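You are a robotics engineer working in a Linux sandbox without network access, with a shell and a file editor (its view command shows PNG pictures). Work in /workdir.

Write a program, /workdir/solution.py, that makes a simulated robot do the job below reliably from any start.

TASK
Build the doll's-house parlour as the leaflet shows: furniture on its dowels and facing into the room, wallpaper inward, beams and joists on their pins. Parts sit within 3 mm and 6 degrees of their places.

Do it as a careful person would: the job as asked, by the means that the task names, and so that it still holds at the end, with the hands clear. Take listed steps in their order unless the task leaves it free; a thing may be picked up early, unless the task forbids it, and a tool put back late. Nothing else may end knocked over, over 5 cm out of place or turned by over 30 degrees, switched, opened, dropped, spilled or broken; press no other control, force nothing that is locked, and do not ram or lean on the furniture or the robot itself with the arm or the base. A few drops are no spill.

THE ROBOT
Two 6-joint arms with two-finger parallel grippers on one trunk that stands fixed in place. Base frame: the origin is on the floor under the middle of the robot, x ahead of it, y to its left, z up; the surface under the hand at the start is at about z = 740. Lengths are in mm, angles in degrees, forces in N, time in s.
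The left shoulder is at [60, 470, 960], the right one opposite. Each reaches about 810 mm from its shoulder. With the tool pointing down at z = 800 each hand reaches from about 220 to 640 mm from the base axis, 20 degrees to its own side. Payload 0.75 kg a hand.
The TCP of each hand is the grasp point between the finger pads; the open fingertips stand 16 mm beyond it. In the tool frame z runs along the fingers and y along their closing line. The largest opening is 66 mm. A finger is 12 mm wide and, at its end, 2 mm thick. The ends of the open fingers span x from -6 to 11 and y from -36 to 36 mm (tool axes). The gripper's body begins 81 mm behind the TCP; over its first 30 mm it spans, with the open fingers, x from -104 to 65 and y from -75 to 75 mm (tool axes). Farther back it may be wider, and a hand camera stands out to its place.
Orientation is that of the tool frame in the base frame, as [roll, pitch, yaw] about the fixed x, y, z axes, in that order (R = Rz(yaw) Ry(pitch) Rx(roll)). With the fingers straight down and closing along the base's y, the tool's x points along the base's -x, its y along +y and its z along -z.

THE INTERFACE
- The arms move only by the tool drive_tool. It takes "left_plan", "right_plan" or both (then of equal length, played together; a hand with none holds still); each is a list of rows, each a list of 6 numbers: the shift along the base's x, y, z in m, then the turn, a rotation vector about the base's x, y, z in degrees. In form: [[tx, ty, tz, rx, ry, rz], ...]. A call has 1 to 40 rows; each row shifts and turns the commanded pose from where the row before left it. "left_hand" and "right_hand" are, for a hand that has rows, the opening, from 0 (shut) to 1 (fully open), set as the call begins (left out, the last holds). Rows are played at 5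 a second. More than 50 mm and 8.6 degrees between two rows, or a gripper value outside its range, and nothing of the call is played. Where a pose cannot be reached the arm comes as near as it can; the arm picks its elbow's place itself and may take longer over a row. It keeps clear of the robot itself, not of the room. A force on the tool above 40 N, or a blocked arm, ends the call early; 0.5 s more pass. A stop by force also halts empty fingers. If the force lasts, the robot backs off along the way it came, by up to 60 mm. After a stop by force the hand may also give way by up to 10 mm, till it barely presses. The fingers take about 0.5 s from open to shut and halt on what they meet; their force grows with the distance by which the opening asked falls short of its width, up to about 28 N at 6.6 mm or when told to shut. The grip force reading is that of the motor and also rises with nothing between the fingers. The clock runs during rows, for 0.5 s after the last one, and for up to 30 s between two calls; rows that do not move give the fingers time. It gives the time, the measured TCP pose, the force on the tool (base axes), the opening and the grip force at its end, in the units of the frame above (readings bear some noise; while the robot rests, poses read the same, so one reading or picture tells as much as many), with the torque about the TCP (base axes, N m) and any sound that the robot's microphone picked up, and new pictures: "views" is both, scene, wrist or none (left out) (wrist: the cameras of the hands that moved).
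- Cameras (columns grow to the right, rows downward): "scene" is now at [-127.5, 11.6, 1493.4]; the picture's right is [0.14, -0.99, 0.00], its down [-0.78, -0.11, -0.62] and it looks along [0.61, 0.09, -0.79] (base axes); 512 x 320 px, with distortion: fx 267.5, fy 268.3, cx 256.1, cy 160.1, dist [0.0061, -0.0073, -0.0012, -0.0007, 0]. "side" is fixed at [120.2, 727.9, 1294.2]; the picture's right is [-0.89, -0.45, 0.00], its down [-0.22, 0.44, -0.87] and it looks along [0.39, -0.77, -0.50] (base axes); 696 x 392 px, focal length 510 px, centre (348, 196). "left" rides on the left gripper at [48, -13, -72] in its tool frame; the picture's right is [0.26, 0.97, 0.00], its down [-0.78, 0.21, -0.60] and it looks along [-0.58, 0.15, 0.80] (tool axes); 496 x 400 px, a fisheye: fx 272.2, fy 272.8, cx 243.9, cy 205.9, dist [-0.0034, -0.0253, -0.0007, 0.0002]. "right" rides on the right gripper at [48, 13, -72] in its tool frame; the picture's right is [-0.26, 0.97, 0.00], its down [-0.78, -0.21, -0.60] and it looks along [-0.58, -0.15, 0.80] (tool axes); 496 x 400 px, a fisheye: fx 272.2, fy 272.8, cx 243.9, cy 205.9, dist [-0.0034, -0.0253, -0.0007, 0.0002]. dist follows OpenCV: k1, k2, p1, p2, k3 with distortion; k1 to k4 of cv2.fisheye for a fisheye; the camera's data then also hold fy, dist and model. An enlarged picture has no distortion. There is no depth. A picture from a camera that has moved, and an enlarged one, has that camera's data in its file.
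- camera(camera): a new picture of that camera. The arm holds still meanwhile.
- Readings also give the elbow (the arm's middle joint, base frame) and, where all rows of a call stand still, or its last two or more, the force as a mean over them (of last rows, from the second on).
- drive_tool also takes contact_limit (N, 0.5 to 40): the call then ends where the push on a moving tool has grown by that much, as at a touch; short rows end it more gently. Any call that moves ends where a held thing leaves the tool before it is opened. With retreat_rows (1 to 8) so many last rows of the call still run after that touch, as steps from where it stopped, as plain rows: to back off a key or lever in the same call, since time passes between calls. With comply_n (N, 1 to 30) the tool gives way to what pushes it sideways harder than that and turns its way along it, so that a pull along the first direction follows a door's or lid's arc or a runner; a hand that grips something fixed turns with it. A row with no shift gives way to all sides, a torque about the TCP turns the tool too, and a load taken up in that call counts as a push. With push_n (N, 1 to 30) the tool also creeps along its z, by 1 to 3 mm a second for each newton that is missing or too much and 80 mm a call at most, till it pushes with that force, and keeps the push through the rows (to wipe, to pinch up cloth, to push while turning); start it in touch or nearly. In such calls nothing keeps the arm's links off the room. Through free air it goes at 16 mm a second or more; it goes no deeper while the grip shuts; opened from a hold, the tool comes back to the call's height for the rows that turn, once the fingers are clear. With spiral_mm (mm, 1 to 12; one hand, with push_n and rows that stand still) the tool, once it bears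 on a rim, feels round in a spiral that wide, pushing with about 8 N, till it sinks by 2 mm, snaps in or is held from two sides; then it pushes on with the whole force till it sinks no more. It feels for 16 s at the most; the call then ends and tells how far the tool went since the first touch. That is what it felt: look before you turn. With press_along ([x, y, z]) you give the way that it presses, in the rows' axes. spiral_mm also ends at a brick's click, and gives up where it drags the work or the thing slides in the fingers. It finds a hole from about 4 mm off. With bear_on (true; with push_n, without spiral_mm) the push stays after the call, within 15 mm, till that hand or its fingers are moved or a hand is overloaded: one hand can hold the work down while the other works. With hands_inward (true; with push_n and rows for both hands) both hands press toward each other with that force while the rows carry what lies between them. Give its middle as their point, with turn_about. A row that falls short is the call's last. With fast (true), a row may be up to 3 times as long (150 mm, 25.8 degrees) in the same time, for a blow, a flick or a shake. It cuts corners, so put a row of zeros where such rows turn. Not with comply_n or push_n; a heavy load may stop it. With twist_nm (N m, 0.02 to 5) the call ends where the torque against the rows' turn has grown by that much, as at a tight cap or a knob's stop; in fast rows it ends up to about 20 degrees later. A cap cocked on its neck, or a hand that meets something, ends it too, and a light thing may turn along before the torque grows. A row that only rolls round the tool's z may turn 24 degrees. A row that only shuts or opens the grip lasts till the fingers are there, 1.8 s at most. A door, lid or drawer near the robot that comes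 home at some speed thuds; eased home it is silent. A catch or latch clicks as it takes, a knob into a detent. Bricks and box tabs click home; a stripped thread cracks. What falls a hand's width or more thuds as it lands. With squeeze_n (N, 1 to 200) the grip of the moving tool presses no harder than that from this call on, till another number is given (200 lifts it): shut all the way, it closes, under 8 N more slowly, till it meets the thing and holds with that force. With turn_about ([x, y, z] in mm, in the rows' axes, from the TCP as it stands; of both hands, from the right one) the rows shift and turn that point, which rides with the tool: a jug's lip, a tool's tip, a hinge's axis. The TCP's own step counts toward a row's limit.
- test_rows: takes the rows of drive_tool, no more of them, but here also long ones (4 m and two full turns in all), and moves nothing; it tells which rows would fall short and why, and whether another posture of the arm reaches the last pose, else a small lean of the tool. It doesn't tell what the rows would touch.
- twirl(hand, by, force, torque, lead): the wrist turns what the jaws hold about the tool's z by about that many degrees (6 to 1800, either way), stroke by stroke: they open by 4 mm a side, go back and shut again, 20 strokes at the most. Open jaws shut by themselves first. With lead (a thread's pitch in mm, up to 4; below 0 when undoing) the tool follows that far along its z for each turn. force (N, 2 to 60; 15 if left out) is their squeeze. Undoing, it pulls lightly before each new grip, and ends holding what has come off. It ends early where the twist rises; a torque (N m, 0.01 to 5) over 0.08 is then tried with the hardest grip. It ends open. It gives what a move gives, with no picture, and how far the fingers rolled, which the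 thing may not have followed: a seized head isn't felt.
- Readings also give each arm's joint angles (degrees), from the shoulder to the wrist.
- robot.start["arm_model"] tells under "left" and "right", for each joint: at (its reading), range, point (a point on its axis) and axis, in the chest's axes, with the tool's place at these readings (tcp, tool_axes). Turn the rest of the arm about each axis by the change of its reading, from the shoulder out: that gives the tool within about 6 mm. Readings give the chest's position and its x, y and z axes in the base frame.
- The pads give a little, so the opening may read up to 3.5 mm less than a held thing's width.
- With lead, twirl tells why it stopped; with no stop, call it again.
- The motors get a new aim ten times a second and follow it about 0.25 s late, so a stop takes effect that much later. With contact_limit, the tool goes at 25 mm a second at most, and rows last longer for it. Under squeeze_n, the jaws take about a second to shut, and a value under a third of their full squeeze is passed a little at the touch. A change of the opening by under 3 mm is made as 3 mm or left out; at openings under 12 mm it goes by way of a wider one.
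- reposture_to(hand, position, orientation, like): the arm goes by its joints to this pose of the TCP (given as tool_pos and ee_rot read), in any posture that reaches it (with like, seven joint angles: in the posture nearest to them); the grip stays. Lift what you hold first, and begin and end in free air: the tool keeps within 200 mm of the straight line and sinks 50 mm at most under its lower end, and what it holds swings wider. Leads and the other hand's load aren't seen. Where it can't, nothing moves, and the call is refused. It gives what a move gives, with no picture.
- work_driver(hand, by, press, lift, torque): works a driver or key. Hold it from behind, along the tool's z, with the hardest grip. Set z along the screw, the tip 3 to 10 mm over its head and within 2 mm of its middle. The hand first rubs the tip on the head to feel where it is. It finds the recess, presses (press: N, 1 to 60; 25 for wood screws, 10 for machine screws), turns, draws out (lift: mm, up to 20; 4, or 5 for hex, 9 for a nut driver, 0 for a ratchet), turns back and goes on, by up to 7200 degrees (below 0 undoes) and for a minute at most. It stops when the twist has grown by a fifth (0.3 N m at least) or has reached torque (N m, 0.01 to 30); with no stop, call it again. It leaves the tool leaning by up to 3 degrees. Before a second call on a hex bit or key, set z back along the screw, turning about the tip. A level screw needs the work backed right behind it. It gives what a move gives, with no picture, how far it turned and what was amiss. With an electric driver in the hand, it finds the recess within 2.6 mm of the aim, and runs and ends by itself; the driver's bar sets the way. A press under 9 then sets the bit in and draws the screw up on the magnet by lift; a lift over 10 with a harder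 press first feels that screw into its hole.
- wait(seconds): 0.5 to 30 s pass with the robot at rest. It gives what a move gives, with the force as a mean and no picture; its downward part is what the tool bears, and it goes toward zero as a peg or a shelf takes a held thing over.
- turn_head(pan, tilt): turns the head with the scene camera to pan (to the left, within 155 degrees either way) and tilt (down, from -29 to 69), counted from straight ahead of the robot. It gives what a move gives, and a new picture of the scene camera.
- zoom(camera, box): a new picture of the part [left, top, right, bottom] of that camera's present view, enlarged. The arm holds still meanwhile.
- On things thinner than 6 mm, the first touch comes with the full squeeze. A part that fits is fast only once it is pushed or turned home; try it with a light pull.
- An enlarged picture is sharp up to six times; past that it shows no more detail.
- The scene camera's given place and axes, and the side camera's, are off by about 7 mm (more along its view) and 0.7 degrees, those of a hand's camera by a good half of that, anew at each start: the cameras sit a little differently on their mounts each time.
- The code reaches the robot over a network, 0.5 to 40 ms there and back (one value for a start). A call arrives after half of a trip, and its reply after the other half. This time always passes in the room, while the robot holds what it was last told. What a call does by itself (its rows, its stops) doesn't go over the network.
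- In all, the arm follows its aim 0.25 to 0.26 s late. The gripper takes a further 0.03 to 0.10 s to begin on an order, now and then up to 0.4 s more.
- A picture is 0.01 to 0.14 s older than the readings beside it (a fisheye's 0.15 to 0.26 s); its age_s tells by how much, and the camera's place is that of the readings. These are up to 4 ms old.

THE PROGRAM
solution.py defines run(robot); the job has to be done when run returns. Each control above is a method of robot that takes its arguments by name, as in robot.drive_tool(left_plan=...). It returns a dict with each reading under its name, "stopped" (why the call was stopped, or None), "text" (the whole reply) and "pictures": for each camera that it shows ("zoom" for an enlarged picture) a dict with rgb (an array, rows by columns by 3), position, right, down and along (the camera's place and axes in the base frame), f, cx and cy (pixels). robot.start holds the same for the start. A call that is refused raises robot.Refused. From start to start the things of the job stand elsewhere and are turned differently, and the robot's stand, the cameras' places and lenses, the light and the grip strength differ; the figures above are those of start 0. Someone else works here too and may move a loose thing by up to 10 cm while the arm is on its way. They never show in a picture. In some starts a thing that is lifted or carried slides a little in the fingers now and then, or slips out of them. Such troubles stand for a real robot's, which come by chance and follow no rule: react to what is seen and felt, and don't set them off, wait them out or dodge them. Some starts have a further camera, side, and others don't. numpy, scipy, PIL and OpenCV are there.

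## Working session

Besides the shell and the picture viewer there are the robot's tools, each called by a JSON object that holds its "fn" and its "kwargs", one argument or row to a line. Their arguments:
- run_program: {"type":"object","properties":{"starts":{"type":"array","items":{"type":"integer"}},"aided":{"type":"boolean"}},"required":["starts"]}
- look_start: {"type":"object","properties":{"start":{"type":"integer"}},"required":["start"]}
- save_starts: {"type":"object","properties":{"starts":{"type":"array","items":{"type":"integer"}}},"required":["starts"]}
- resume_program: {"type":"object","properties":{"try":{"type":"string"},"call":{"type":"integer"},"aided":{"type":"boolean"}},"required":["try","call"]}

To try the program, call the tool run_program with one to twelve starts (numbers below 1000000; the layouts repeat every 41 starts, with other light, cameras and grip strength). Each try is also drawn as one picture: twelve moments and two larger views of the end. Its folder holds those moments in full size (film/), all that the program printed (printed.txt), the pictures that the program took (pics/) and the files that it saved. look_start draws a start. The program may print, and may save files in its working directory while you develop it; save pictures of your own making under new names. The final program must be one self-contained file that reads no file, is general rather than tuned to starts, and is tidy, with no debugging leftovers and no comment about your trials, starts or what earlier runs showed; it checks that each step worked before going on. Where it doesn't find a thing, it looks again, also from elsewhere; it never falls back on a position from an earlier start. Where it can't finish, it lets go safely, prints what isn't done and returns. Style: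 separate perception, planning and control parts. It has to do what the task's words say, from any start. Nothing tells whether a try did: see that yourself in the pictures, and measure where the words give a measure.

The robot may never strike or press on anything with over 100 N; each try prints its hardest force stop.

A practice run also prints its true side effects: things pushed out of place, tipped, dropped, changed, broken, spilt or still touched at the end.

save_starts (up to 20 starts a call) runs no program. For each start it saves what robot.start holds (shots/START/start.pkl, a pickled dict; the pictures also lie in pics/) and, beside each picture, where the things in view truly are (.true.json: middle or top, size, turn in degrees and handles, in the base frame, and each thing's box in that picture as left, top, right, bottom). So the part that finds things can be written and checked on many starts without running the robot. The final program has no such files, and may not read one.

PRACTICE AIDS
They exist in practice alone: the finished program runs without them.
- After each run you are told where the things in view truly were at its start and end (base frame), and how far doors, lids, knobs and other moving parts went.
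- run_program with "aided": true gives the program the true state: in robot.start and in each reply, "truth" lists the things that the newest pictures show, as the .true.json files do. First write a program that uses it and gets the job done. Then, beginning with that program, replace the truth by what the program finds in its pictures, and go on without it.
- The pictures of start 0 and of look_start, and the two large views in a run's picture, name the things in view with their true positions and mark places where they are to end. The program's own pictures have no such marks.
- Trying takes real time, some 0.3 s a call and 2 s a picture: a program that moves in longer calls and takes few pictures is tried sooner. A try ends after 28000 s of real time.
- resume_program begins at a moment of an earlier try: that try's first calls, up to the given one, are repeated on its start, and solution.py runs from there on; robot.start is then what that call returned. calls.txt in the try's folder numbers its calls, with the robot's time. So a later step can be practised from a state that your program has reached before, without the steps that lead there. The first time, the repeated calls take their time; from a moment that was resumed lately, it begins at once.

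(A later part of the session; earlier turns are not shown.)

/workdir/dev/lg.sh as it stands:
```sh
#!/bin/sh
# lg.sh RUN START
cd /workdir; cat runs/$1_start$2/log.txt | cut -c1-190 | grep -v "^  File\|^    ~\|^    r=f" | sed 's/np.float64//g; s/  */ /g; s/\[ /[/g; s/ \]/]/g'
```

```bash
cd /workdir; cat src/46_build.py src/45_slide.py
```

```text
# ======================================================================================
# Control: the job as a whole
# ======================================================================================

def looking(side, x, y, z, heading, tilt):
    """A tool pose in the kit frame, given as for the left hand, that points down and somewhat inward."""
    return pose((x, y * side, z), turn(-heading * side * Z) @ turn(-tilt * Y) @ np.diag([-1.0, 1, -1]))


class Builder:
    """Follows the leaflet step by step, and recovers from what goes wrong."""

    ATTEMPTS = 8
    LOOKOUTS = [(-75, 75, 230, 30, 25), (-130, 250, 230, 0, 15), (-130, 450, 200, 0, 15), (-30, 300, 250, 0, 35),
                (-170, 60, 200, 60, 5), (20, 150, 260, 60, 35)]

    def __init__(self, world, eyes):
        self.world, self.eyes = world, eyes
        self.planner, self.finder = Planner(world), Finder(world, eyes)
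        self.mover = Mover(world, self.planner, eyes)
        self.handler = Handler(world, self.planner, eyes, self.finder, self.mover)
        self.slider = Slider(world, self.planner, eyes, self.mover)

    def _look_from(self, hand, lookout, opening=FULL_OPENING):
        """Take a hand to a lookout, or as near to it from its own side as it can go."""
        for retreat in (0, 50, 100, 150):
            tool = shifted(looking(hand.side, *lookout), retreat * np.array([-0.2, hand.side, 0]))
            if self.planner.comfortable(hand, tool):
                with contextlib.suppress(Trouble):
                    return self.mover.travel(hand, tool, opening, look=True)
        raise Trouble(f"the {hand.name} hand cannot reach its lookout")

    def _warm_up(self, hand):
        """Let a hand see its own fingers and the floor from two sides, to learn its errors."""
        replies = [self._look_from(hand, (-75, 75, 200, 30, 25))]
        replies += [self.mover.open_to(hand, opening, look=True) for opening in (40, 18)]
        self.eyes.calibrate(hand, replies)
        self.eyes.from_hand(hand, replies[-1])
        with contextlib.suppress(Trouble):
            self.eyes.from_hand(hand, self._look_from(hand, (-100, 130, 210, 70, 35), 50))
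        self.mover.rest(hand)

    def prepare(self):
        self.eyes.calibrate_head()
        self.finder.check_slots()
        self.finder.find_missing(self.finder.overview())
        for hand in self.world.hands:
            self._warm_up(hand)
        if self.finder.missing():
            self._seek_by_hand()

    def _seek_by_hand(self):
        for hand in self.world.hands:
            for lookout in self.LOOKOUTS:
                if self.finder.missing() and not self.world.load(hand):
                    with contextlib.suppress(Trouble):
                        self.finder.find_missing([self.eyes.from_hand(hand, self._look_from(hand, lookout))])
            self._make_way()

    def _make_way(self):
        for hand in self.world.hands:
            if not self.world.load(hand):
                self.mover.rest(hand)

    def _seek(self):
        """Look for the parts that are missing: with the head, the arms out of its way, and then with the hands."""
        self._make_way()
        self.finder.check_slots()
        self.finder.find_missing(self.finder.overview())
        if self.finder.missing():
            self._seek_by_hand()

    def _seem_gone(self, parts):
        bands = [[part for part in parts if np.clip(round(part.middle[1] / 280), -1, 1) == band] for band in (-1, 0, 1)]
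        return [part for group in bands if group for part in
                self.finder.gone(group, [self.eyes.from_head(np.vstack([p.corners for p in group]))])]

    def _take_stock(self):
        """Forget the parts that the head sees gone, also with the arms out of its way. Those that were set get a closer look."""
        gone = self._seem_gone([part for part in self.world.parts if not part.holder])
        if gone:
            self._make_way()
        for part in self._seem_gone(gone):
            if not part.place or self.handler.inspect(part).absent:
                self.world.forget(part)
            elif not part.place.suits(part.pose, 1.3):
                self.world.unseat(part)
        return bool(gone)

    def _is_filled(self, place):
        """Whether a closer look shows that some part lies in a place after all."""
        for part in self.world.loose():
            if part.name == place.kind and place.suits(part.pose, 3):
                if self.handler.inspect(part).absent:
                    self.world.forget(part)
                elif place.takes(part):
                    return True
        return False

    def _recover(self):
        """After a trouble: see what the hands still hold, free them, and find what has gone astray."""
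        for part in self.world.held():
            if part.hold.gripping:
                self.handler.lift_out(part)
            else:
                self.world.forget(part)
        for hand in self.world.hands:
            if not self.world.load(hand) and not self.mover.resting(hand):
                self.mover.open_to(hand, min(hand.opening + 10, FULL_OPENING))
                self.mover.rest(hand)
        self._take_stock()
        if self.finder.missing():
            self._seek()

    def _choose(self, place, step):
        """The best (part, plan) for a place, with an eye to a twin place that is still to be filled."""
        parts = ([part for part in self.world.parts if part.holder and part.name == place.kind]
                 or [part for part in self.world.loose() if part.name == place.kind])
        twins = [other for other in step if other is not place and other.kind == place.kind and not other.part]
        options = []
        for part in parts:
            plan = self.planner.plan(part, place)
            if plan:
                onward = self.planner.plan(parts[part is parts[0]], twins[0]) if len(parts) == 2 == len(twins) + 1 else plan
                options.append((plan.cost + (onward.cost if onward else 40), part, plan))
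        if not options:
            raise Trouble(f"no way to bring a {place.kind} to its place" if parts else f"no {place.kind} was found")
        return min(options, key=lambda option: option[0])[1:]

    def _fill(self, place, step, afresh):
        """One try at a place. A part in the hand is laid aside if it is the wrong one, or to begin afresh."""
        for part in self.world.held():
            if afresh or part.name != place.kind:
                self.handler.lay_aside(part)
                self._recover()
        if not self._is_filled(place):
            part, plan = self._choose(place, step)
            self.handler.bring(part, place, plan)

    def _assemble(self, steps):
        """Fill the first open place, again and again, until a last look shows none. Returns whether it came to that."""
        tries, troubled = {place: 0 for step in steps for place in step}, False
        while True:
            try:
                self.eyes.follow_kit()
                if troubled or all(place.part for place in tries):
                    self._recover()
                elif self._take_stock() and self.finder.missing():
                    self._seek()
            except MISHAPS as mishap:
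                print(f"While looking round: {mishap}")
            place, step = next(((place, step) for step in steps for place in step if not place.part), (None, None))
            if place is None or tries[place] >= self.ATTEMPTS:
                return place is None
            tries[place], troubled = tries[place] + 1, False
            try:
                self._fill(place, step, tries[place] % 4 == 0)
            except MISHAPS as mishap:
                troubled = True
                print(f"At the {place.kind}: {mishap}")

    def _free_hands(self):
        for part in self.world.held():
            with contextlib.suppress(*MISHAPS):
                self.handler.lay_aside(part)

    def _slide(self, draw):
        self._free_hands()
        for attempt in range(0 if self.world.held() else 3):
            try:
                self.eyes.follow_kit()
                if attempt:
                    self._recover()
                return self.slider.slide(draw)
            except MISHAPS as mishap:
                print(f"While sliding the mat: {mishap}")

    def build(self, steps):
        """Furnish the room, raise the rest with the mat drawn near, and look it all over with the mat back home."""
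        self._assemble(steps[:2])
        self._slide(self.planner.handy_draw())
        if self._assemble(steps):
            self._slide(0)
            self._assemble(steps)

    def withdraw(self):
        """Set down whatever is still held, leave the mat at home, and take the hands clear."""
        self._slide(0)
        for hand in self.world.hands:
            with contextlib.suppress(*MISHAPS):
                self.mover.rest(hand)


def set_up(robot):
    """Move the arms out of the head's view, and find the kit."""
    link = Link(robot)
    hands = [Hand(link, name) for name in SIDES]
    link.listeners += [hand.read for hand in hands]
    for hand in hands:
        hand.swing_to(backward(hand.side, rest_pose(hand.side)))
    for pan, tilt in ((0, 46), (0, 54), (-20, 46), (20, 46), (0, 36)):
        view = View(link.call("turn_head", pan=pan, tilt=tilt)["pictures"]["scene"])
        kit = find_kit(view)
        if kit is not None:
            world = World(kit, hands)
            link.listeners.append(world.refresh)
            return Builder(world, Eyes(link, world, view))
    raise Trouble("the kit was not found")


def run(robot):
    steps, builder = leaflet_steps(), None
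    try:
        builder = set_up(robot)
        builder.prepare()
        builder.build(steps)
    except MISHAPS as mishap:
        print(f"Stopped: {mishap}")
    if builder:
        builder.withdraw()
    undone = [place.kind for step in steps for place in step if not place.part]
    print("Not in place: " + ", ".join(undone) if undone else "The parlour is built.")


# ======================================================================================
# Control: sliding the mat
# ======================================================================================

class Slider:
    """Slides the mat over the bench, with one hand on the post rack and one on a rail."""

    def __init__(self, world, planner, eyes, mover):
        self.world, self.planner, self.eyes, self.mover = world, planner, eyes, mover

    def _way_to(self, draw):
        """The motion that leaves the mat drawn in by some mm from its home, and how far that moves its corners."""
        M = self.world.bench.pose @ pose(-draw * X)
        return M, np.linalg.norm(apply(M, MAT_CORNERS) - MAT_CORNERS, axis=1).max()

    def _take(self, hold):
        hand, mover = hold.hand, self.mover
        self.eyes.from_hand(hand, mover.travel(hand, hold.grasp @ pose(-STAND_OFF * Z), hold.opening, look=True))
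        self.eyes.from_hand(hand, mover.glide(hand, hold.grasp @ pose(-14 * Z), look=True))
        for _ in range(3):
            if np.linalg.norm(gap(hold.grasp, self.world.tool(hand))[:3]) > 1.5:
                mover.glide(hand, hold.grasp)
        if not mover.shut(hold):
            self.planner.failures[hand].append(hold.grasp)
            raise Trouble(f"the {hand.name} hand found no hold on the mat")

    def _tow(self, draw):
        """The arms are soft, so their aims run ahead, step by step, till the mat is seen to have arrived."""
        world, hands = self.world, self.world.hands
        aims = [hand.q for hand in hands]
        for _ in range(24):
            M, left = self._way_to(draw)
            if left < 1.5:
                return
            step, tools = blend(np.eye(4), M, min(0.8, 15 / left)), np.array([world.tool(hand) for hand in hands])
            ways = {hand: np.linspace(aim, aim + world.reckoning.readings(hand.side, step @ tool) - hand.q, 5)[1:]
                    for hand, aim, tool in zip(hands, aims, tools)}
            aims = [way[-1] for way in ways.values()]
            drive(ways, free=False)
            self.eyes.shift_kit(level_motion(tools[:, :3, 3], np.array([world.tool(hand)[:3, 3] for hand in hands])))
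            if not self.eyes.follow_kit():
                raise Trouble("the mat does not show where the hands have taken it")
            if any(np.linalg.norm(gap(hand.read_tool, forward(hand.side, aim))[:3]) > 60 for hand, aim in zip(hands, aims)):
                raise Trouble("the mat does not slide")
        raise Trouble("the mat does not come to its place")

    def slide(self, draw):
        M, left = self._way_to(draw)
        if left < 3:
            return
        holds, taken = [self.planner.towing(hand, M) for hand in self.world.hands], []
        if not all(holds):
            raise Trouble("the mat cannot be taken hold of")
        try:
            for hold in holds:
                taken.append(hold)
                self._take(hold)
            self._tow(draw)
        finally:
            self.mover.release(*taken)
        for hold in holds:
            self.mover.glide(hold.hand, self.world.tool(hold.hand) @ pose(-STAND_OFF * Z))
            self.mover.rest(hold.hand)
```

```bash
cd /workdir; cat src/40_hand.py src/42_moves.py src/30_paths.py
```

```text
# ======================================================================================
# Control: one arm
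# ======================================================================================

class Trouble(Exception):
    """A step did not go as planned."""


# Besides troubles, a fit or a hull may fail on a picture or a pose that makes no sense.
MISHAPS = (Trouble, ValueError, IndexError, ArithmeticError, RuntimeError, cv2.error)
STILL = [0.0] * 6


class Hand:
    """Drives one arm, making up for its joints' sag and friction."""

    SOFTNESS = np.array([1, 1, 1, 2.5, 1.5, 1.5])

    def __init__(self, link, name):
        self.link, self.name, self.side = link, name, SIDES[name]
        self.command, self.heading = None, np.zeros(6)
        self.slack = np.zeros((6, 2))
        self.slack_doubt = np.tile(np.diag([0.15, 0.07]) ** 2, (6, 1, 1))
        self.read(link.robot.start)

    def read(self, reply):
        """Take the joint angles, refined by the finer reading of the tool's pose."""
        q = np.delete(np.array(reply[self.name + "_joint angles"], float), 2)
        self.read_tool = pose(reply[self.name + "_tool_pos"], Rotation.from_euler(
            "xyz", reply[self.name + "_ee_rot"], degrees=True).as_matrix())
        weight = np.array([12, 12, 12, 20, 20, 20])
        J = joint_motions(self.side, q, self.read_tool[:3, 3]) * weight[:, None]
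        miss = gap(forward(self.side, q), self.read_tool) * weight
        self.q = q + np.linalg.solve(J.T @ J + 20 ** 2 * np.eye(6), J.T @ miss)
        self.opening = float(reply[self.name + "_opening"])

    def _lead(self, q, heading):
        """How far the command has to lie beyond each joint to keep it moving that way (0: to rest)."""
        levers = gravity_levers(self.side, q)
        sag = levers @ (1.0, 0.55, 0.2) + levers[:, 2] * (0, 0, 0, 0.3, 0.1, 0)
        friction = np.array([0.34, 0.05 + 0.57 * abs(sag[1]), 0.33, 0.13, 0.13, 0.28])
        return -sag + heading * (friction + self.slack[:, 1])

    def _pressing(self, q):
        """The change of the command, for each mm of depth, by which a blocked tool presses straight down."""
        levers = joint_motions(self.side, q, forward(self.side, q)[:3, 3])[2]
        return -self.SOFTNESS * levers / (self.SOFTNESS @ levers ** 2)

    def learn(self, start, goal):
        """Update the estimates of the command and of the friction by how far a move fell short."""
        miss, travel = (goal - self.q) * (np.abs(self.q - start) > 0.04), np.linalg.norm(self.q - start)
        self.slack_doubt[:, 0, 0] += (0.002 * min(travel, 60)) ** 2 + 0.02 ** 2
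        self.slack_doubt[:, 1, 1] += (0.0006 * min(travel, 60)) ** 2
        h = np.c_[np.ones(6), self.heading] * np.abs(self.heading)[:, None]
        ph = np.einsum("jab,jb->ja", self.slack_doubt, h)
        gain = ph / ((ph * h).sum(1) + 0.08 ** 2)[:, None]
        self.slack_doubt -= gain[:, :, None] * ph[:, None]
        self.slack[:, 1] = np.clip(self.slack[:, 1] + gain[:, 1] * miss, -0.12, 0.3)
        self.command = forward(self.side, backward(self.side, self.command) - gain[:, 0] * miss)

    def lose_track(self):
        self.command = forward(self.side, self.q + self._lead(self.q, 0))
        self.slack_doubt[:, 0, 0] += 0.5 ** 2

    def _rows_to(self, goal):
        """Rows that take the command to a pose, in the steps of 0.1 mm and 0.01 degrees that the robot takes."""
        step, rows = gap(self.command, goal), []
        for left in range(int(max(np.linalg.norm(step[:3]) / 49, np.linalg.norm(step[3:]) / 8.5)) + 1, 0, -1):
            step = gap(self.command, goal) / left
            shift, angle = step[:3].round(1), step[3:].round(2)
            self.command = pose(self.command[:3, 3] + shift, turn(angle) @ self.command[:3, :3])
            rows.append([*(shift / 1000).round(4).tolist(), *angle.tolist()])
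        return rows

    def swing_to(self, q):
        """Go by the joints, through free air, to a known command."""
        goal = forward(self.side, q + self._lead(q, 0))
        self.link.call("reposture_to", hand=self.name, position=goal[:3, 3].tolist(), like=np.insert(q, 2, 0).tolist(),
                       orientation=Rotation.from_matrix(goal[:3, :3]).as_euler("xyz", degrees=True).tolist())
        self.command = goal

    def rows_along(self, postures, press, settle):
        """Rows that play postures (as readings), one a row, bearing down by the depths in press."""
        if self.command is None:
            self.lose_track()
        commands, self.heading, anchor = [], np.zeros(6), self.q
        for index, q in enumerate(postures):
            ahead = postures[min(index + 2, len(postures) - 1)] - anchor
            self.heading = np.where(np.abs(ahead) > (0.02, 0.04, 0.04, 0.05, 0.05, 0.1), np.sign(ahead), self.heading)
            self.heading = np.where(np.abs(q - anchor) > 0.1, np.sign(q - anchor), self.heading)
            anchor = np.where(self.heading * (q - anchor) > 0, q, anchor)
            commands.append(q + self._lead(q, self.heading))
        if not commands:
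            return [STILL] * settle
        commands += [commands[-1]] * settle + [postures[-1] + self._lead(postures[-1], 0)]
        depths = np.pad(press + np.zeros(len(postures)), (0, settle + 1), "edge")
        return [row for q in commands + np.outer(depths, self._pressing(postures[-1])) for row in self._rows_to(forward(self.side, q))]

    def follow(self, postures, **options):
        return drive({self: postures}, **options)


def drive(ways, free=True, press=0.0, settle=2, opening=None, look=False, **options):
    """Lead one hand, or both together, along their postures. Free says that nothing is expected to touch."""
    starts, link = {hand: hand.q for hand in ways}, next(iter(ways)).link
    plans = {hand.name + "_plan": hand.rows_along(way, press, settle) for hand, way in ways.items()}
    count, free = max(map(len, plans.values())), free and not np.any(press)
    if opening is not None:
        options.update({hand.name + "_hand": float(np.clip(opening / FULL_OPENING, 0, 1)) for hand in ways})
    for chunk in np.array_split(np.arange(count), (count + 39) // 40):
        rows = {key: [plan[k] if k < len(plan) else STILL for k in chunk] for key, plan in plans.items()}
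        reply = link.call("drive_tool", views="wrist" if look and chunk[-1] == count - 1 else "none", **rows, **options)
        astray = [hand for hand in ways if reply["stopped"] or f"{hand.name} hand out of reach" in reply["text"]]
        for hand in astray:
            free = False
            hand.lose_track()
        if reply["stopped"]:
            raise Trouble(reply["stopped"])
        for hand in astray:
            if len(ways[hand]) and np.linalg.norm(gap(hand.read_tool, forward(hand.side, ways[hand][-1]))) > 8:
                raise Trouble(f"the {hand.name} arm fell short")
    for hand, way in ways.items():
        if free and len(way):
            hand.learn(starts[hand], way[-1])
    return reply


class Link:
    """The robot, and the latest of its readings."""

    def __init__(self, robot):
        self.robot, self.listeners = robot, []

    def call(self, control, **arguments):
        try:
            reply = getattr(self.robot, control)(**arguments)
        except self.robot.Refused as refusal:
            raise Trouble(f"{control} was refused: {refusal}") from None
        if "left_tool_pos" in reply:
            for listener in self.listeners:
                listener(reply)
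        return reply


# ======================================================================================
# Control: moves in the kit frame
# ======================================================================================

def rest_pose(side):
    """Where a hand waits, in the base frame: out to its side, pointing down."""
    return pose((330, 480 * side, 1040), np.diag([-1.0, 1, -1]))


class Mover:
    def __init__(self, world, planner, eyes):
        self.world, self.planner, self.eyes = world, planner, eyes

    def _readings(self, hand, tools):
        return [self.world.reckoning.readings(hand.side, tool) for tool in tools]

    def _route(self, hand, tool, opening=None):
        """Tool poses, one a row, that lead round all obstacles, and their clearances; or None."""
        space = self.planner.space(hand, opening=max(hand.opening, opening or 0))
        goal = space.joints(tool)
        if not space.reaches(goal, -1) or space.clearance(goal)[0] < 0.5:
            return None
        found = space.route(space.joints(self.world.tool(hand)), goal)
        if found is None:
            return None
        way, clear = found
        rows = np.r_[0, np.cumsum(np.maximum(space.strides(way) / pace_for(clear[1:]), np.abs(np.diff(way, axis=0)).max(1) / 9))]
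        marks = np.linspace(0, rows[-1], int(rows[-1]) + 2)[1:]
        return space.tools(np.array([np.interp(marks, rows, joint) for joint in way.T]).T), np.interp(marks, rows, clear)

    def travel(self, hand, tool, opening=None, look=False, check=None):
        """Take a hand to a pose. The other hand makes way if it has to.

        Before narrows, and before the end if there is a check to make of the view, it stops to look.
        """
        route, other = self._route(hand, tool, opening), self.world.other(hand)
        if route is None and not self.world.load(other) and not self.resting(other):
            self.rest(other)
            route = self._route(hand, tool, opening)
        if route is None:
            raise Trouble(f"no clear way for the {hand.name} hand")
        way, clear = route
        roomy = np.flatnonzero((clear > 17) & (np.linalg.norm(way[:, :3, 3] - tool[:3, 3], axis=1) > (45 if check else 0)))
        if len(roomy) > 3 and (check or clear[roomy[-1]:].min() < 12) and hand in self.eyes.mounts:
            view = self.eyes.from_hand(hand, hand.follow(self._readings(hand, way[:roomy[-1] + 1]), opening=opening, look=True))
            way = way[roomy[-1] + 1:]
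            if check:
                check(view)
        return hand.follow(self._readings(hand, way), opening=opening, look=look)

    def resting(self, hand):
        return np.linalg.norm(gap(hand.read_tool, rest_pose(hand.side))) < 30

    def rest(self, hand):
        if not self.resting(hand):
            route = self._route(hand, inverse(self.world.reckoning.kit) @ rest_pose(hand.side))
            if route is None:
                raise Trouble(f"no clear way back for the {hand.name} hand")
            hand.follow(self._readings(hand, route[0]))

    def glide(self, hand, *tools, step=5, press=0.0, **options):
        """Go straight from pose to pose, by step mm a row, and then bear down by press mm."""
        way = []
        for start, stop in zip((self.world.tool(hand), *tools), tools):
            count = 1 + int(np.linalg.norm(gap(start, stop) * (1, 1, 1, 2, 2, 2)) / step)
            way += [blend(start, stop, (k + 1) / count) for k in range(count)]
        depths = np.arange(press, 0, -2.5)[::-1]
        return hand.follow(self._readings(hand, way + way[-1:] * len(depths)), press=np.pad(depths, (len(way), 0)), **options)

    def carry(self, part, at, **options):
        """Glide so that a held part comes to a pose."""
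        return self.glide(part.holder, at @ part.hold.grasp, **options)

    def centre(self, part, at, tolerance, **options):
        """Small moves end a little at random, so repeat them till a held part lies over a pose."""
        for _ in range(4):
            if np.linalg.norm(gap(at, part.pose)[:2]) > tolerance:
                self.carry(part, at, **options)

    def circle(self, part, at, radii):
        """Lead a held part twice round a pose, in a level spiral between two radii, and bear down meanwhile."""
        offsets = [radius * turn(45 * k * Z)[0] for k, radius in enumerate(np.linspace(*radii, 16))] + [0 * Z]
        part.holder.follow(self._readings(part.holder, [shifted(at, by) @ part.hold.grasp for by in offsets]), press=5)

    @staticmethod
    def open_to(hand, opening, look=False):
        return hand.follow([], opening=opening, settle=4, look=look)

    def shut(self, hold):
        """Shut the fingers of a hold. Returns whether something of the right width is between them."""
        for _ in range(2):
            self.open_to(hold.hand, 0)
        return max(hold.width - 5, 0.8) < hold.hand.opening < hold.width + 4.5

    def release(self, *holds):
        """Take the spring out of the arms, and open their fingers."""
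        drive({hold.hand: [hold.hand.q] for hold in holds}, free=False, settle=0)
        for hold in holds:
            self.open_to(hold.hand, max(hold.opening - 7, hold.hand.opening + 7))


# ======================================================================================
# Planning: clearance and paths
# ======================================================================================

SURROUNDINGS = [(np.array([brick((0, 60), (-310, 345), (0, 330))], float), pose((155, 0, BENCH_TOP), turn(24 * Y))),
                (np.array([brick((40, 340), (425, 660), (BENCH_TOP, 50)), brick((140, 340), (-640, -460), (BENCH_TOP, 35)),
                           brick((-700, 600), (-760, -650), (-100, 900))], float), np.eye(4))]
TRUNK = np.array([brick((-100, 180), both(600), (600, 842))]
                 + [brick((-100, 150), side * 470 + both(55), (600, 1015)) for side in (-1, 1)], float)


class Obstacles:
    """Boxes to keep clear of, from a list of (corners of pieces, pose)."""

    def __init__(self, groups):
        low = np.vstack([corners.min(1) for corners, _ in groups])
        high = np.vstack([corners.max(1) for corners, _ in groups])
        poses = np.array([T for corners, T in groups for _ in corners])
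        self.half, self.axes = (high - low) / 2, poses[:, :3, :3]
        self.centre = np.einsum("kij,kj->ki", self.axes, (low + high) / 2) + poses[:, :3, 3]
        self.extent = np.einsum("kij,kj->ki", np.abs(self.axes), self.half)

    def clearance(self, pieces, poses, cap):
        """For each pose, the least gap (at most cap) between the pieces and the boxes."""
        if not len(poses):
            return np.zeros(0)
        corners = np.einsum("nij,mcj->nmci", poses[:, :3, :3], pieces, optimize=True) + poses[:, None, None, :3, 3]
        low, high = corners.min(2), corners.max(2)
        near = np.flatnonzero(((self.centre + self.extent > low.min((0, 1)) - cap)
                               & (self.centre - self.extent < high.max((0, 1)) + cap)).all(1))
        apart = np.maximum(np.abs((low + high)[:, :, None] / 2 - self.centre[near])
                           - (high - low)[:, :, None] / 2 - self.extent[near], 0)
        n, m, k = np.nonzero((apart ** 2).sum(-1) < cap ** 2)
        least, k = np.full(len(poses), float(cap)), near[k]
        if len(n):
            c = ((corners[n, m] - self.centre[k, None]) @ self.axes[k]).astype(np.float32)
            edges = c[:, [2, 1, 4, 5, 6, 7]] - c[:, [0, 0, 0, 1, 2, 3]]
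            faces = np.cross(edges[:, [0, 0, 0, 1, 1]], edges[:, [1, 2, 5, 2, 5]])
            own = np.eye(3, dtype=np.float32)
            axes = np.concatenate([faces, np.broadcast_to(own, (len(c), 3, 3)),
                                   np.cross(edges[:, :, None], own).reshape(-1, 18, 3)], 1)
            length = np.linalg.norm(axes, axis=2)
            shadow = c @ axes.transpose(0, 2, 1)
            gaps = np.maximum(shadow.min(1), -shadow.max(1)) - (np.abs(axes) @ self.half[k, :, None])[..., 0]
            np.minimum.at(least, n, np.where(length > 1e-3, gaps / (length + 1e-9), -np.inf).max(1))
        return least


class Space:
    """The room that one arm has, with what it carries. Its joint angles are the true ones."""

    def __init__(self, side, kit, bend, obstacles, opening, load=None):
        self.side, self.kit, self.bend, self.obstacles = side, kit, bend, obstacles
        self.pieces = hand_pieces(side, opening)
        if load is not None:
            self.pieces = np.vstack([self.pieces, load])

    def joints(self, tools):
        return backward(self.side, self.kit @ tools)

    def tools(self, q):
        return inverse(self.kit) @ forward(self.side, q)

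    def reaches(self, q, margin=0.0):
        return within_limits(q - self.bend, margin) & (q[..., 2] > JOINT_LOW[2] - 2 + margin)

    def clearance(self, q, cap=40):
        links = inverse(self.kit) @ link_poses(self.side, np.atleast_2d(q))
        return np.minimum(self.obstacles.clearance(self.pieces, links[:, 5], cap),
                          self.obstacles.clearance(FOREARM, links[:, 2], cap))

    def strides(self, q):
        """How far the hand's quickest corner goes between postures."""
        tools = forward(self.side, q)
        corners = np.einsum("nij,cj->nci", tools[:, :3, :3], self.pieces[:, [0, 3, 5, 6]].reshape(-1, 3))
        return np.linalg.norm(np.diff(corners + tools[:, None, :3, 3], axis=0), axis=2).max(1)

    def line(self, a, b, step=10):
        """Postures from a to b, straight in the joints."""
        length = self.strides(np.linspace(a, b, 5)).sum()
        return np.linspace(a, b, int(length / step) + 2)

    def straight(self, a, b, step=5):
        """Postures that take the tool straight from pose a to pose b."""
        count = int(np.linalg.norm(gap(a, b) * (1, 1, 1, 2, 2, 2)) / step) + 2
        return self.joints(np.array([blend(a, b, share) for share in np.linspace(0, 1, count)]))

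    def _ways_out(self, q):
        """Short ways from a posture into freer air: up, back along the fingers, or some of each."""
        tool, ways = self.tools(q), [q[None]]
        inward = unit((apply(inverse(self.kit), SHOULDER * (1, self.side, 1)) - tool[:3, 3]) * (1, 1, 0))
        for rise, back in ((50, 0), (110, 0), (170, 0), (40, 50), (110, 60), (0, 60)):
            for pull in (0, 15, 40, 80):
                way = self.straight(tool, shifted(tool, rise * Z - back * tool[:3, 2] + pull * inward), 12)
                if self.reaches(way[2:]).all() and np.abs(np.diff(way, axis=0)).max() < 15:
                    ways.append(way)
                    break
        return ways

    def _weigh(self, way, least):
        """A way, its clearances, and a cost for its time and its narrows."""
        clear = self.clearance(way)
        cost = self.strides(way) @ (1 / pace_for(clear[1:]) + np.maximum(1 - clear[1:] / 14, 0) ** 2)
        return way, clear, cost if clear.min() >= least else np.inf

    def route(self, start, goal):
        """A clear way between two postures and its clearances, or None."""
        ends = self.clearance(np.array([start, goal]))
        best = self._weigh(self.line(start, goal), min(ends.min() - 1.2, 3))
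        if best[2] < 1.3 * self.strides(best[0]).sum() / pace_for(40) + 6:
            return best[:2]
        outs, ins = ([w for w in (self._weigh(way, min(end - 1.2, 2)) for way in self._ways_out(q)) if w[2] < np.inf]
                     for q, end in zip((start, goal), ends))
        pairs = sorted(itertools.product(outs, ins), key=lambda p: p[0][2] + p[1][2] - 1.2 * (p[0][1][-1] + p[1][1][-1]))
        random = np.random.default_rng(1)
        for attempt in range(90 if pairs else 0):
            a, b = pairs[attempt % min(len(pairs), 10)]
            stops = [a[0][-1], b[0][-1]]
            if attempt >= 6:
                via = np.mean(stops, 0) + (0, -18, 0, 0, 0, 0) + random.normal(size=6) * (8, 10, 10, 20, 15, 30)
                stops.insert(1, np.clip(via, JOINT_LOW + 8, JOINT_HIGH - 8))
            middle = self._weigh(np.vstack([self.line(p, q)[1:] for p, q in zip(stops, stops[1:])]),
                                 min(a[1][-1] - 1.2, b[1][-1] - 1.2, 6))
            if a[2] + middle[2] + b[2] < best[2]:
                best = (np.vstack([a[0], middle[0], b[0][-2::-1]]), np.r_[a[1], middle[1], b[1][-2::-1]], a[2] + middle[2] + b[2])
            if attempt >= 3 and best[2] < a[2] + b[2] + 25 + 2 * attempt:
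                break
        return best[:2] if best[2] < np.inf else None


def pace_for(clearance):
    """Millimetres a row at which the soft arm still keeps to its path closely enough."""
    return np.clip(1.3 * np.asarray(clearance, float), 6, 52)
```

```bash
cd /workdir; dev/lg.sh 037 50 | wc; dev/lg.sh 037 50 | tail -150
```

```text
    877   15406   74446
 look l [-0.01 -0.02 0.02 0.01 -0. 0.01] sd [0.4 0.39 0.5 0.06 0.09 0.07]
 fit#168 door wall free d [-0.6 0.3 -0.7 0.2 0.1 0.2] ('sh 0.84 b323', [81, 77]) at [-0.6 -99.7 17.3] lean 0.2 yaw -179.8 ERR [0.1 -0.1 -0.9] tilt 0/0 yaw -180/-180
 FITTED door wall [-0.56 0.33 -0.74] lean 0.2 t 1094 c661
 KIT True moved [-0. 0.01 -0.01] at [-85.35 -0.43 -0.06] F 0 0 c662
PART beam c664 cpu 203 wall 1435
 plan beam 11.2 ['r w18 at[18 0 8] tilt0 az-146', 'l w18 at[-25 0 1] tilt60 az-90'] 5.5s
 plan beam 6.6 ['r w18 at[10 0 8] tilt30 az89'] 2.4s
 plan beam 11.3 ['r w18 at[32 0 8] tilt30 az89', 'l w18 at[-18 0 5] tilt60 az-90'] 2.3s
 plan beam 6.5 ['r w18 at[-10 0 8] tilt30 az90'] 1.4s
 look r [-1.88 -0.08 -0.35 -0.04 0.16 0.15] sd [0.36 0.38 0.3 0.1 0.09 0.07]
 travel r err [0.03 -0.73 -1.54 0.06 0.05 -0.12] q [5. 58. 52. 35. 70. 86.] t 1116 c668
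 fit#169 beam free d [1.4 0.6 0.2 0.2 0.1 0.7] ('sh 0.76 b224', [45, 67]) at [103. -274.6 7.9] lean 0.1 yaw -89.7 ERR [-0.7 -0.1 0.3] tilt 0/0 yaw -90/-90
 glide r by [2.3 11.6 -15.9] err [1.2 0. 0. 0.1 -0.1 -0.2] F [5. 1. -1.] op 31.7
 fit#170 beam free d [0.2 0.2 -0. -0.3 0.3 0.] ('sh 0.60 b38', [38]) at [103.1 -274.4 7.9] lean 0.4 yaw -89.7 ERR [-0.5 0.1 0.3] tilt 0/0 yaw -90/-90
 glide r by [-0.7 6.9 -12.3] err [-0.7 0.5 0.4 -0.2 0.1 -0.1] F [-0. 1. -1.] op 31.7
 fit#171 beam free d [-0.2 0.4 -0. -0.1 0.3 0.3] ('sh 0.56 b19', [38]) at [102.9 -274. 7.9] lean 0.6 yaw -89.4 ERR [-0.6 0.5 0.3] tilt 1/0 yaw -89/-90
 open r 0 -> 16.6 grip 33.3 F [3. 1. -0.]
 open r 0 -> 16.6 grip 33.1 F [2. 0. -0.]
 closed right 18.0 16.6 c673
 glide r by [0. -2. 31.5] err [-1.3 1.3 1.3 0.2 0.1 0.1] F [-2. -0. -1.] op 16.6
 fit#172 beam held d [-0.1 -0.1 1.2 0.3 -0.3 0.2] ('sh 0.72 b240', [34, 61]) at [101.5 -274.8 41.5] lean 0.1 yaw -89.6 ERR [-1.2 -0.3 -0.] tilt 0/0 yaw -90/-89
 plan beam 7.9 ['r w18 at[33 0 7] tilt30 az91', 'l w18 at[-18 0 5] tilt60 az-90'] 2.4s
 travel r err [2.12 -1.26 -1.49 -0.02 0.46 -0.39] q [69. 43. 75. -50. 38. -150.] t 1142 c677
 travel l err [-0.17 0.5 1.28 -0.06 -0.05 -0.04] q [21. 25. 118. 82. 57. 7.] t 1147 c678
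 look l [-0.7 0.9 -1.71 0.29 0.15 -0.05] sd [0.43 0.34 0.36 0.07 0.11 0.06]
 fit#173 beam held d [2.7 -0.2 -3.6 -2.3 2.4 -2.8] ('sh 0.82 b454', [59, 43, 76]) at [-139.5 94.5 99.4] lean 31.4 yaw -114.2 ERR [-0.3 0.1 0.4] tilt 31/32 yaw -114/-114
 SLIDE beam tool axes [-0. -0.07 2.46 0.64 -4.13 1.3] down [-0.48 -0.53 0.7] c680
 glide l by [3.4 -18.1 -13.] err [0.4 0.1 0.9 -0. -0.3 -0.] F [1. -0. -0.] op 31.7
 fit#174 beam held d [0.7 -0.3 -0.8 -0.4 0.9 -0.1] ('sh 0.81 b145', [60]) at [-139. 94.5 99.] lean 30.7 yaw -114.2 ERR [0.4 0.1 0.1] tilt 31/32 yaw -114/-114
 glide l by [-1.1 -12.3 -8.6] err [1.4 1.2 -0.9 0.1 0.1 0.3] F [0. -1. -1.] op 31.7
 fit#175 beam held d [0.1 0.3 0.5 -0.1 -0.8 0.] ('sh 0.77 b153', [70]) at [-138.6 94.9 99.8] lean 31.4 yaw -114.2 ERR [0.6 -0.4 0.8] tilt 31/32 yaw -114/-114
 glide l by [-1.1 -0.7 1.7] err [-1.7 0. 0.2 -0. 0. -0.3] F [-2. 1. -0.] op 31.7
 fit#176 beam held d [0. -0. -0.2 -0.1 0.6 -0.] ('sh 0.82 b150', [65]) at [-138.6 94.9 99.8] lean 31.0 yaw -114.2 ERR [0.7 -0.4 -0.1] tilt 31/32 yaw -114/-114
 open l 0 -> 16.6 grip 33.2 F [-1. 0. 1.]
 open l 0 -> 16.6 grip 33.1 F [-2. 1. 1.]
 closed left 18.0 16.6 c685
 open r 28.0 -> 27.8 grip 0.0 F [1. 1. 0.]
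 glide r by [-28.6 -15.2 31.2] err [-1.1 0.5 -0. 0.1 0.1 0.1] F [-0. -2. 0.] op 27.8
 look r [-0.53 0.08 0.17 0.09 0.1 -0.06] sd [0.39 0.47 0.43 0.1 0.09 0.06]
 fit#177 beam held d [-0.4 0.2 -1. -0. -0. 0.3] ('sh 0.78 b318', [63, 26, 52]) at [-139.4 95.2 99.6] lean 31.5 yaw -114.1 ERR [-0.1 -0.1 -0.3] tilt 32/32 yaw -114/-114
 plan beam 1.9 ['l w18 at[-18 1 5] tilt64 az-97'] 2.0s
 fit beam [65. 0. 128.] c690
 travel l err [-1.41 -0.47 1.78 -0.45 0.04 -0.1] q [26. 60. 39. 59. 63. 96.] t 1169 c691
 look l [-0.27 0.18 -2.41 0.15 0.13 0.06] sd [0.44 0.51 0.49 0.06 0.09 0.07]
 fit#178 beam held d [0.7 0.7 0.2 0.4 -0.3 0.1] ('sh 0.83 b357', [58, 60]) at [64. 0.4 151.7] lean 0.1 yaw -89.9 ERR [0.6 -0.1 -0.9] tilt 0/0 yaw -90/-90
 travel r err [1.21 0.63 1.21 -0.15 -0.53 -0.15] q [45. 40. 60. -9. 39. -101.] t 1175 c693
 look l [-0.56 -0.08 -0.14 0.03 0.07 -0.15] sd [0.42 0.48 0.46 0.06 0.09 0.06]
 look r [0.22 0.76 -0.62 0.13 0.08 0.1] sd [0.42 0.37 0.55 0.07 0.1 0.06]
 fit#179 beam held d [-0.1 0.7 0.7 -0.1 -0.1 -0.1] ('sh 0.76 b310', [54, 19, 50]) at [63.6 0.7 153.] lean 0.3 yaw -90.2 ERR [0.2 0.2 -0.5] tilt 0/0 yaw -90/-90
 glide l by [1.4 -0.7 -9.1] err [0.6 0.2 -0.5 0.2 -0.2 -0.1] F [-1. -0. -0.] op 16.6
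 look r [0.26 -0.07 -0.35 0.04 0.09 0.03] sd [0.4 0.35 0.51 0.07 0.09 0.06]
 fit#180 beam held d [0.3 -0.1 0. -0. 0.1 0.1] ('sh 0.79 b310', [56, 14, 55]) at [65.7 0.1 143.3] lean 0.2 yaw -90.1 ERR [0.3 -0.4 -0.2] tilt 0/0 yaw -90/-90
 glide l by [-0.7 -0.1 -6.4] err [-0.1 0.2 -1.5 0.3 0.1 -0.1] F [3. -2. -0.] op 16.6
 CIRCLE (0.8, 3) from [-0.16 0.25 -1.6] to [-0.33 1.01 -2.87]
 ENGAGE beam True [-0.33 1.01 6.13 0.51 0.32 0.23] e0 c701
 glide l by [0.4 -1. -6.3] err [2.2 -1.1 3. -0.5 -0.5 0.3] F [4. -3. 1.] op 16.6
 look r [0.23 -0.06 -0.22 0.02 0.08 0.02] sd [0.39 0.34 0.49 0.07 0.09 0.06]
 fit#181 beam held d [0. 0. -0.9 3. 0.1 -0.1] ('sh 0.77 b237', [51, 7, 53]) at [67. -1.4 130.2] lean 2.6 yaw -89.9 ERR [0.6 -0.3 -0.3] tilt 3/2 yaw -90/-90
 CIRCLE (0.8, 3) from [2.04 -1.37 1.] to [-0.26 1.3 -1.72]
 glide l by [0.2 -1.3 0.3] err [0.5 -0.5 -1. 0. 0.1 -0.1] F [-2. 1. 1.] op 16.6
 look r [0.17 -0.06 -0.16 0.03 0.08 -0.01] sd [0.39 0.33 0.46 0.07 0.09 0.06]
 fit#182 beam held d [0.1 -0. -0.1 0.4 -0.3 -0.1] ('sh 0.75 b216', [47, 53]) at [65.6 -0.5 126.3] lean 0.6 yaw -90.2 ERR [0.2 -0.1 -1.2] tilt 1/1 yaw -90/-90
 LOWER beam True [0.62 -0.55 -1.68 0.53 -0.23 -0.17] c710
 open l 25.0 -> 25.0 grip 0.0 F [0. 0. -0.]
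 glide l by [0.3 32.1 20.4] err [0.4 0. -0.1 -0. 0. 0.] F [3. -1. -0.] op 25.0
 look l [-1.22 0.07 -0.89 0.07 0.15 -0.27] sd [0.34 0.31 0.4 0.06 0.08 0.06]
 fit#183 beam free d [0. 0. -1.3 0.6 -0.8 -0.1] ('sh 0.77 b327', [49, 63, 33]) at [65. 0. 126.7] lean 1.0 yaw -90.1 ERR [0.6 -0.6 -0.9] tilt 1/1 yaw -90/-90
 FITTED beam [0.04 0. -1.33] lean 1.0 t 1201 c715
 KIT True moved [0.01 0. 0.01] at [-85.34 -0.43 -0.06] F 0 0 c716
 GONE [('post', array([65., -100., 72.]))]
 rec12 post GONE ERR [-80.5 56.6 65.5] tilt 0/98 yaw 90/0
 GONE [('post', array([65., -100., 72.]))]
 rec13 post GONE ERR [-80.5 56.6 65.5] tilt 0/98 yaw 90/0
 travel l err [-0.65 -3.42 -1.34 -0.37 -0.19 -0.06] q [34. 51. 38. 33. 65. 11.] t 1219 c723
 look l [1.48 0.13 0.35 -0.04 -0.13 0.16] sd [0.45 0.41 0.53 0.07 0.11 0.08]
 travel r err [0.41 0. 0.93 0.02 -0. -0.28] q [12. 40. 91. 94. 55. -19.] t 1227 c725
 look r [-0.01 -0.97 -1.75 -0.26 0.07 -0.1] sd [0.39 0.36 0.3 0.09 0.09 0.07]
 fit#184 post free d [0. 0. 0. 0. 0. 0.] ('sh 0.25 b-105', [13, 18, 14]) at [64.8 -99.8 17.5] lean 0.2 yaw 89.9 ERR [-80.5 56.6 65.5] tilt 0/98 yaw 90/0
 rec14 post ABSENT
 INSPECT post {'clear': np.False_, 'absent': np.True_} [64.75 -99.79 17.49] c726
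 fit#185 post free d [0. 0. 0. 0. 0. 0.] ('sh 0.15 b-83', [14]) at [-148.5 190.5 14.] lean 0.0 yaw -90.0 ERR [-82.7 90.1 -4.] tilt 0/0 yaw -90/90
 fit#186 post free d [0. 0. 0. 0. 0. 0.] ('sh 0.20 b-75', [20]) at [-143.2 245. 14.] lean 0.0 yaw -90.0 ERR [-77.5 144.6 -4.] tilt 0/0 yaw -90/90
 fit#187 post free d [0. 0. 0. 0. 0. 0.] ('sh 0.09 b-111', [9]) at [-151.7 292. 14.] lean 0.0 yaw -90.0 ERR [-86. 191.7 -4.] tilt 0/0 yaw -90/90
 fit#188 post free d [0. 0. 0. 0. 0. 0.] ('sh 0.11 b-105', [11]) at [-151.6 342.5 14.] lean 0.0 yaw -90.0 ERR [-85.8 242.2 -4.] tilt 0/0 yaw -90/90
 fit#189 post free d [-94.3 31.6 4.8 12.2 -0.1 172.2] ('sh 0.76 b173', [73]) at [94.3 -138.2 13.5] lean 97.8 yaw -4.1 ERR [0.1 -0.3 -0.9] tilt 98/98 yaw -4/0
 SEARCH post (array([145.6, -156.7, 6.1]), 'lean 98 yaw -4') c732
PART post c732 cpu 228 wall 1593
 plan post None 0.3s
PRINT At the post: no way to bring a post to its place
 KIT True moved [0.04 -0.01 0.] at [-85.31 -0.43 -0.05] F 0 0 c733
RECOVER c733
PART post c735 cpu 229 wall 1596
 plan post None 0.3s
PRINT At the post: no way to bring a post to its place
 KIT True moved [-0.01 -0.02 0.] at [-85.31 -0.45 -0.05] F 0 0 c736
RECOVER c736
PART post c738 cpu 230 wall 1598
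 plan post None 0.3s
PRINT At the post: no way to bring a post to its place
 KIT True moved [-0. 0. 0.] at [-85.31 -0.45 -0.05] F 0 0 c739
RECOVER c739
PART post c741 cpu 230 wall 1600
 plan post None 0.4s
PRINT At the post: no way to bring a post to its place
 KIT True moved [-0. -0. -0.] at [-85.32 -0.45 -0.05] F 0 0 c742
RECOVER c742
PART post c744 cpu 231 wall 1603
 plan post None 0.3s
PRINT At the post: no way to bring a post to its place
 KIT True moved [0. -0. -0.] at [-85.31 -0.45 -0.05] F 0 0 c745
RECOVER c745
PART post c747 cpu 232 wall 1605
 plan post None 0.7s
PRINT At the post: no way to bring a post to its place
 KIT True moved [-0.01 0.02 0.] at [-85.32 -0.43 -0.05] F 0 0 c748
RECOVER c748
PART post c750 cpu 232 wall 1608
 plan post None 0.6s
PRINT At the post: no way to bring a post to its place
 KIT True moved [0. -0.02 0.] at [-85.32 -0.46 -0.05] F 0 0 c751
RECOVER c751
 KIT True moved [-0. 0. -0.] at [-85.32 -0.45 -0.05] F 0 0 c754
SLIDE MAT 0 c754
 travel l err [-0.05 -0.83 0.85 -0.25 -0.18 -0.27] q [40. 26. 105. -2. 48. -49.] t 1245 c755
 glide l by [-0.8 1.8 -21.1] err [-2.7 2.6 -1.8 0.4 0.4 -0.] F [0. 0. -1.] op 45.8
 glide l by [3. -2. -12.1] err [-0.7 0.3 0.4 0.1 0.2 0.2] F [-1. 0. 0.] op 45.8
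 open l 0 -> 32.0 grip 33.4 F [0. 0. 0.]
 open l 0 -> 32.0 grip 32.9 F [0. -1. 1.]
 took l w32 at[-145 192 15] tilt0 az-90 32.0 c759
 travel r err [-0.72 -0.11 1.02 -0.11 0.11 0.14] q [18. 37. 85. 3. 58. 19.] t 1254 c760
 glide r by [-0.4 0.6 -20.9] err [-0.1 1. -0.2 0.2 -0.2 0.] F [0. 0. -0.] op 21.8
 glide r by [0.5 -0.9 -13.7] err [0.8 1. 1.2 0.2 -0.3 0.2] F [-0. 0. 0.] op 21.8
 glide r by [-0.8 -1. -1.2] err [0. -0.3 0.3 -0.2 -0.1 -0.1] F [1. 1. -1.] op 21.8
 open r 0 -> 7.7 grip 33.0 F [2. 1. 1.]
 open r 0 -> 7.7 grip 33.2 F [1. 2. -0.]
 took r w8 at[-14 -330 12] tilt0 az0 7.7 c765
 KIT True moved [-0.78 -0.08 -0.02] at [-78.99 -0.37 0.24] F 0 0 c767
 KIT True moved [-0.15 -0.26 -0.02] at [-65.14 -0.94 0.47] F 0 0 c769
 KIT True moved [0.21 0.2 -0.01] at [-48.76 -0.8 -0.09] F 0 0 c771
 KIT True moved [0.27 -0.25 0.01] at [-34.63 -0.35 0.28] F 0 0 c773
 KIT True moved [0.17 -0.14 -0.05] at [-19.55 -0.11 -0.04] F 0 0 c775
 KIT True moved [-0.12 0.17 0.04] at [-4.79 0.51 0.02] F 0 0 c777
 KIT True moved [-0.14 0.18 -0.01] at [-1.64 0.74 0.11] F 0 0 c779
 KIT True moved [-0.1 -0.16 0.03] at [-0.73 0.58 0.08] F 0 0 c781
 open l 39.0 -> 39.0 grip 0.0 F [-0. -1. 0.]
 open r 14.8 -> 14.7 grip 0.1 F [-2. -0. -0.]
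 glide l by [0.7 -0.5 34.] err [-0.2 0.1 0.3 0.1 0. 0.2] F [-0. 0. -1.] op 39.0
 glide r by [0.4 0.1 34.] err [-1. -0.5 1.1 -0. 0. 0.] F [-0. -1. 0.] op 14.7
SLID c788
PRINT ['post', 'beam', 'joist', 'joist'] c788 cpu 234 wall 1714
```

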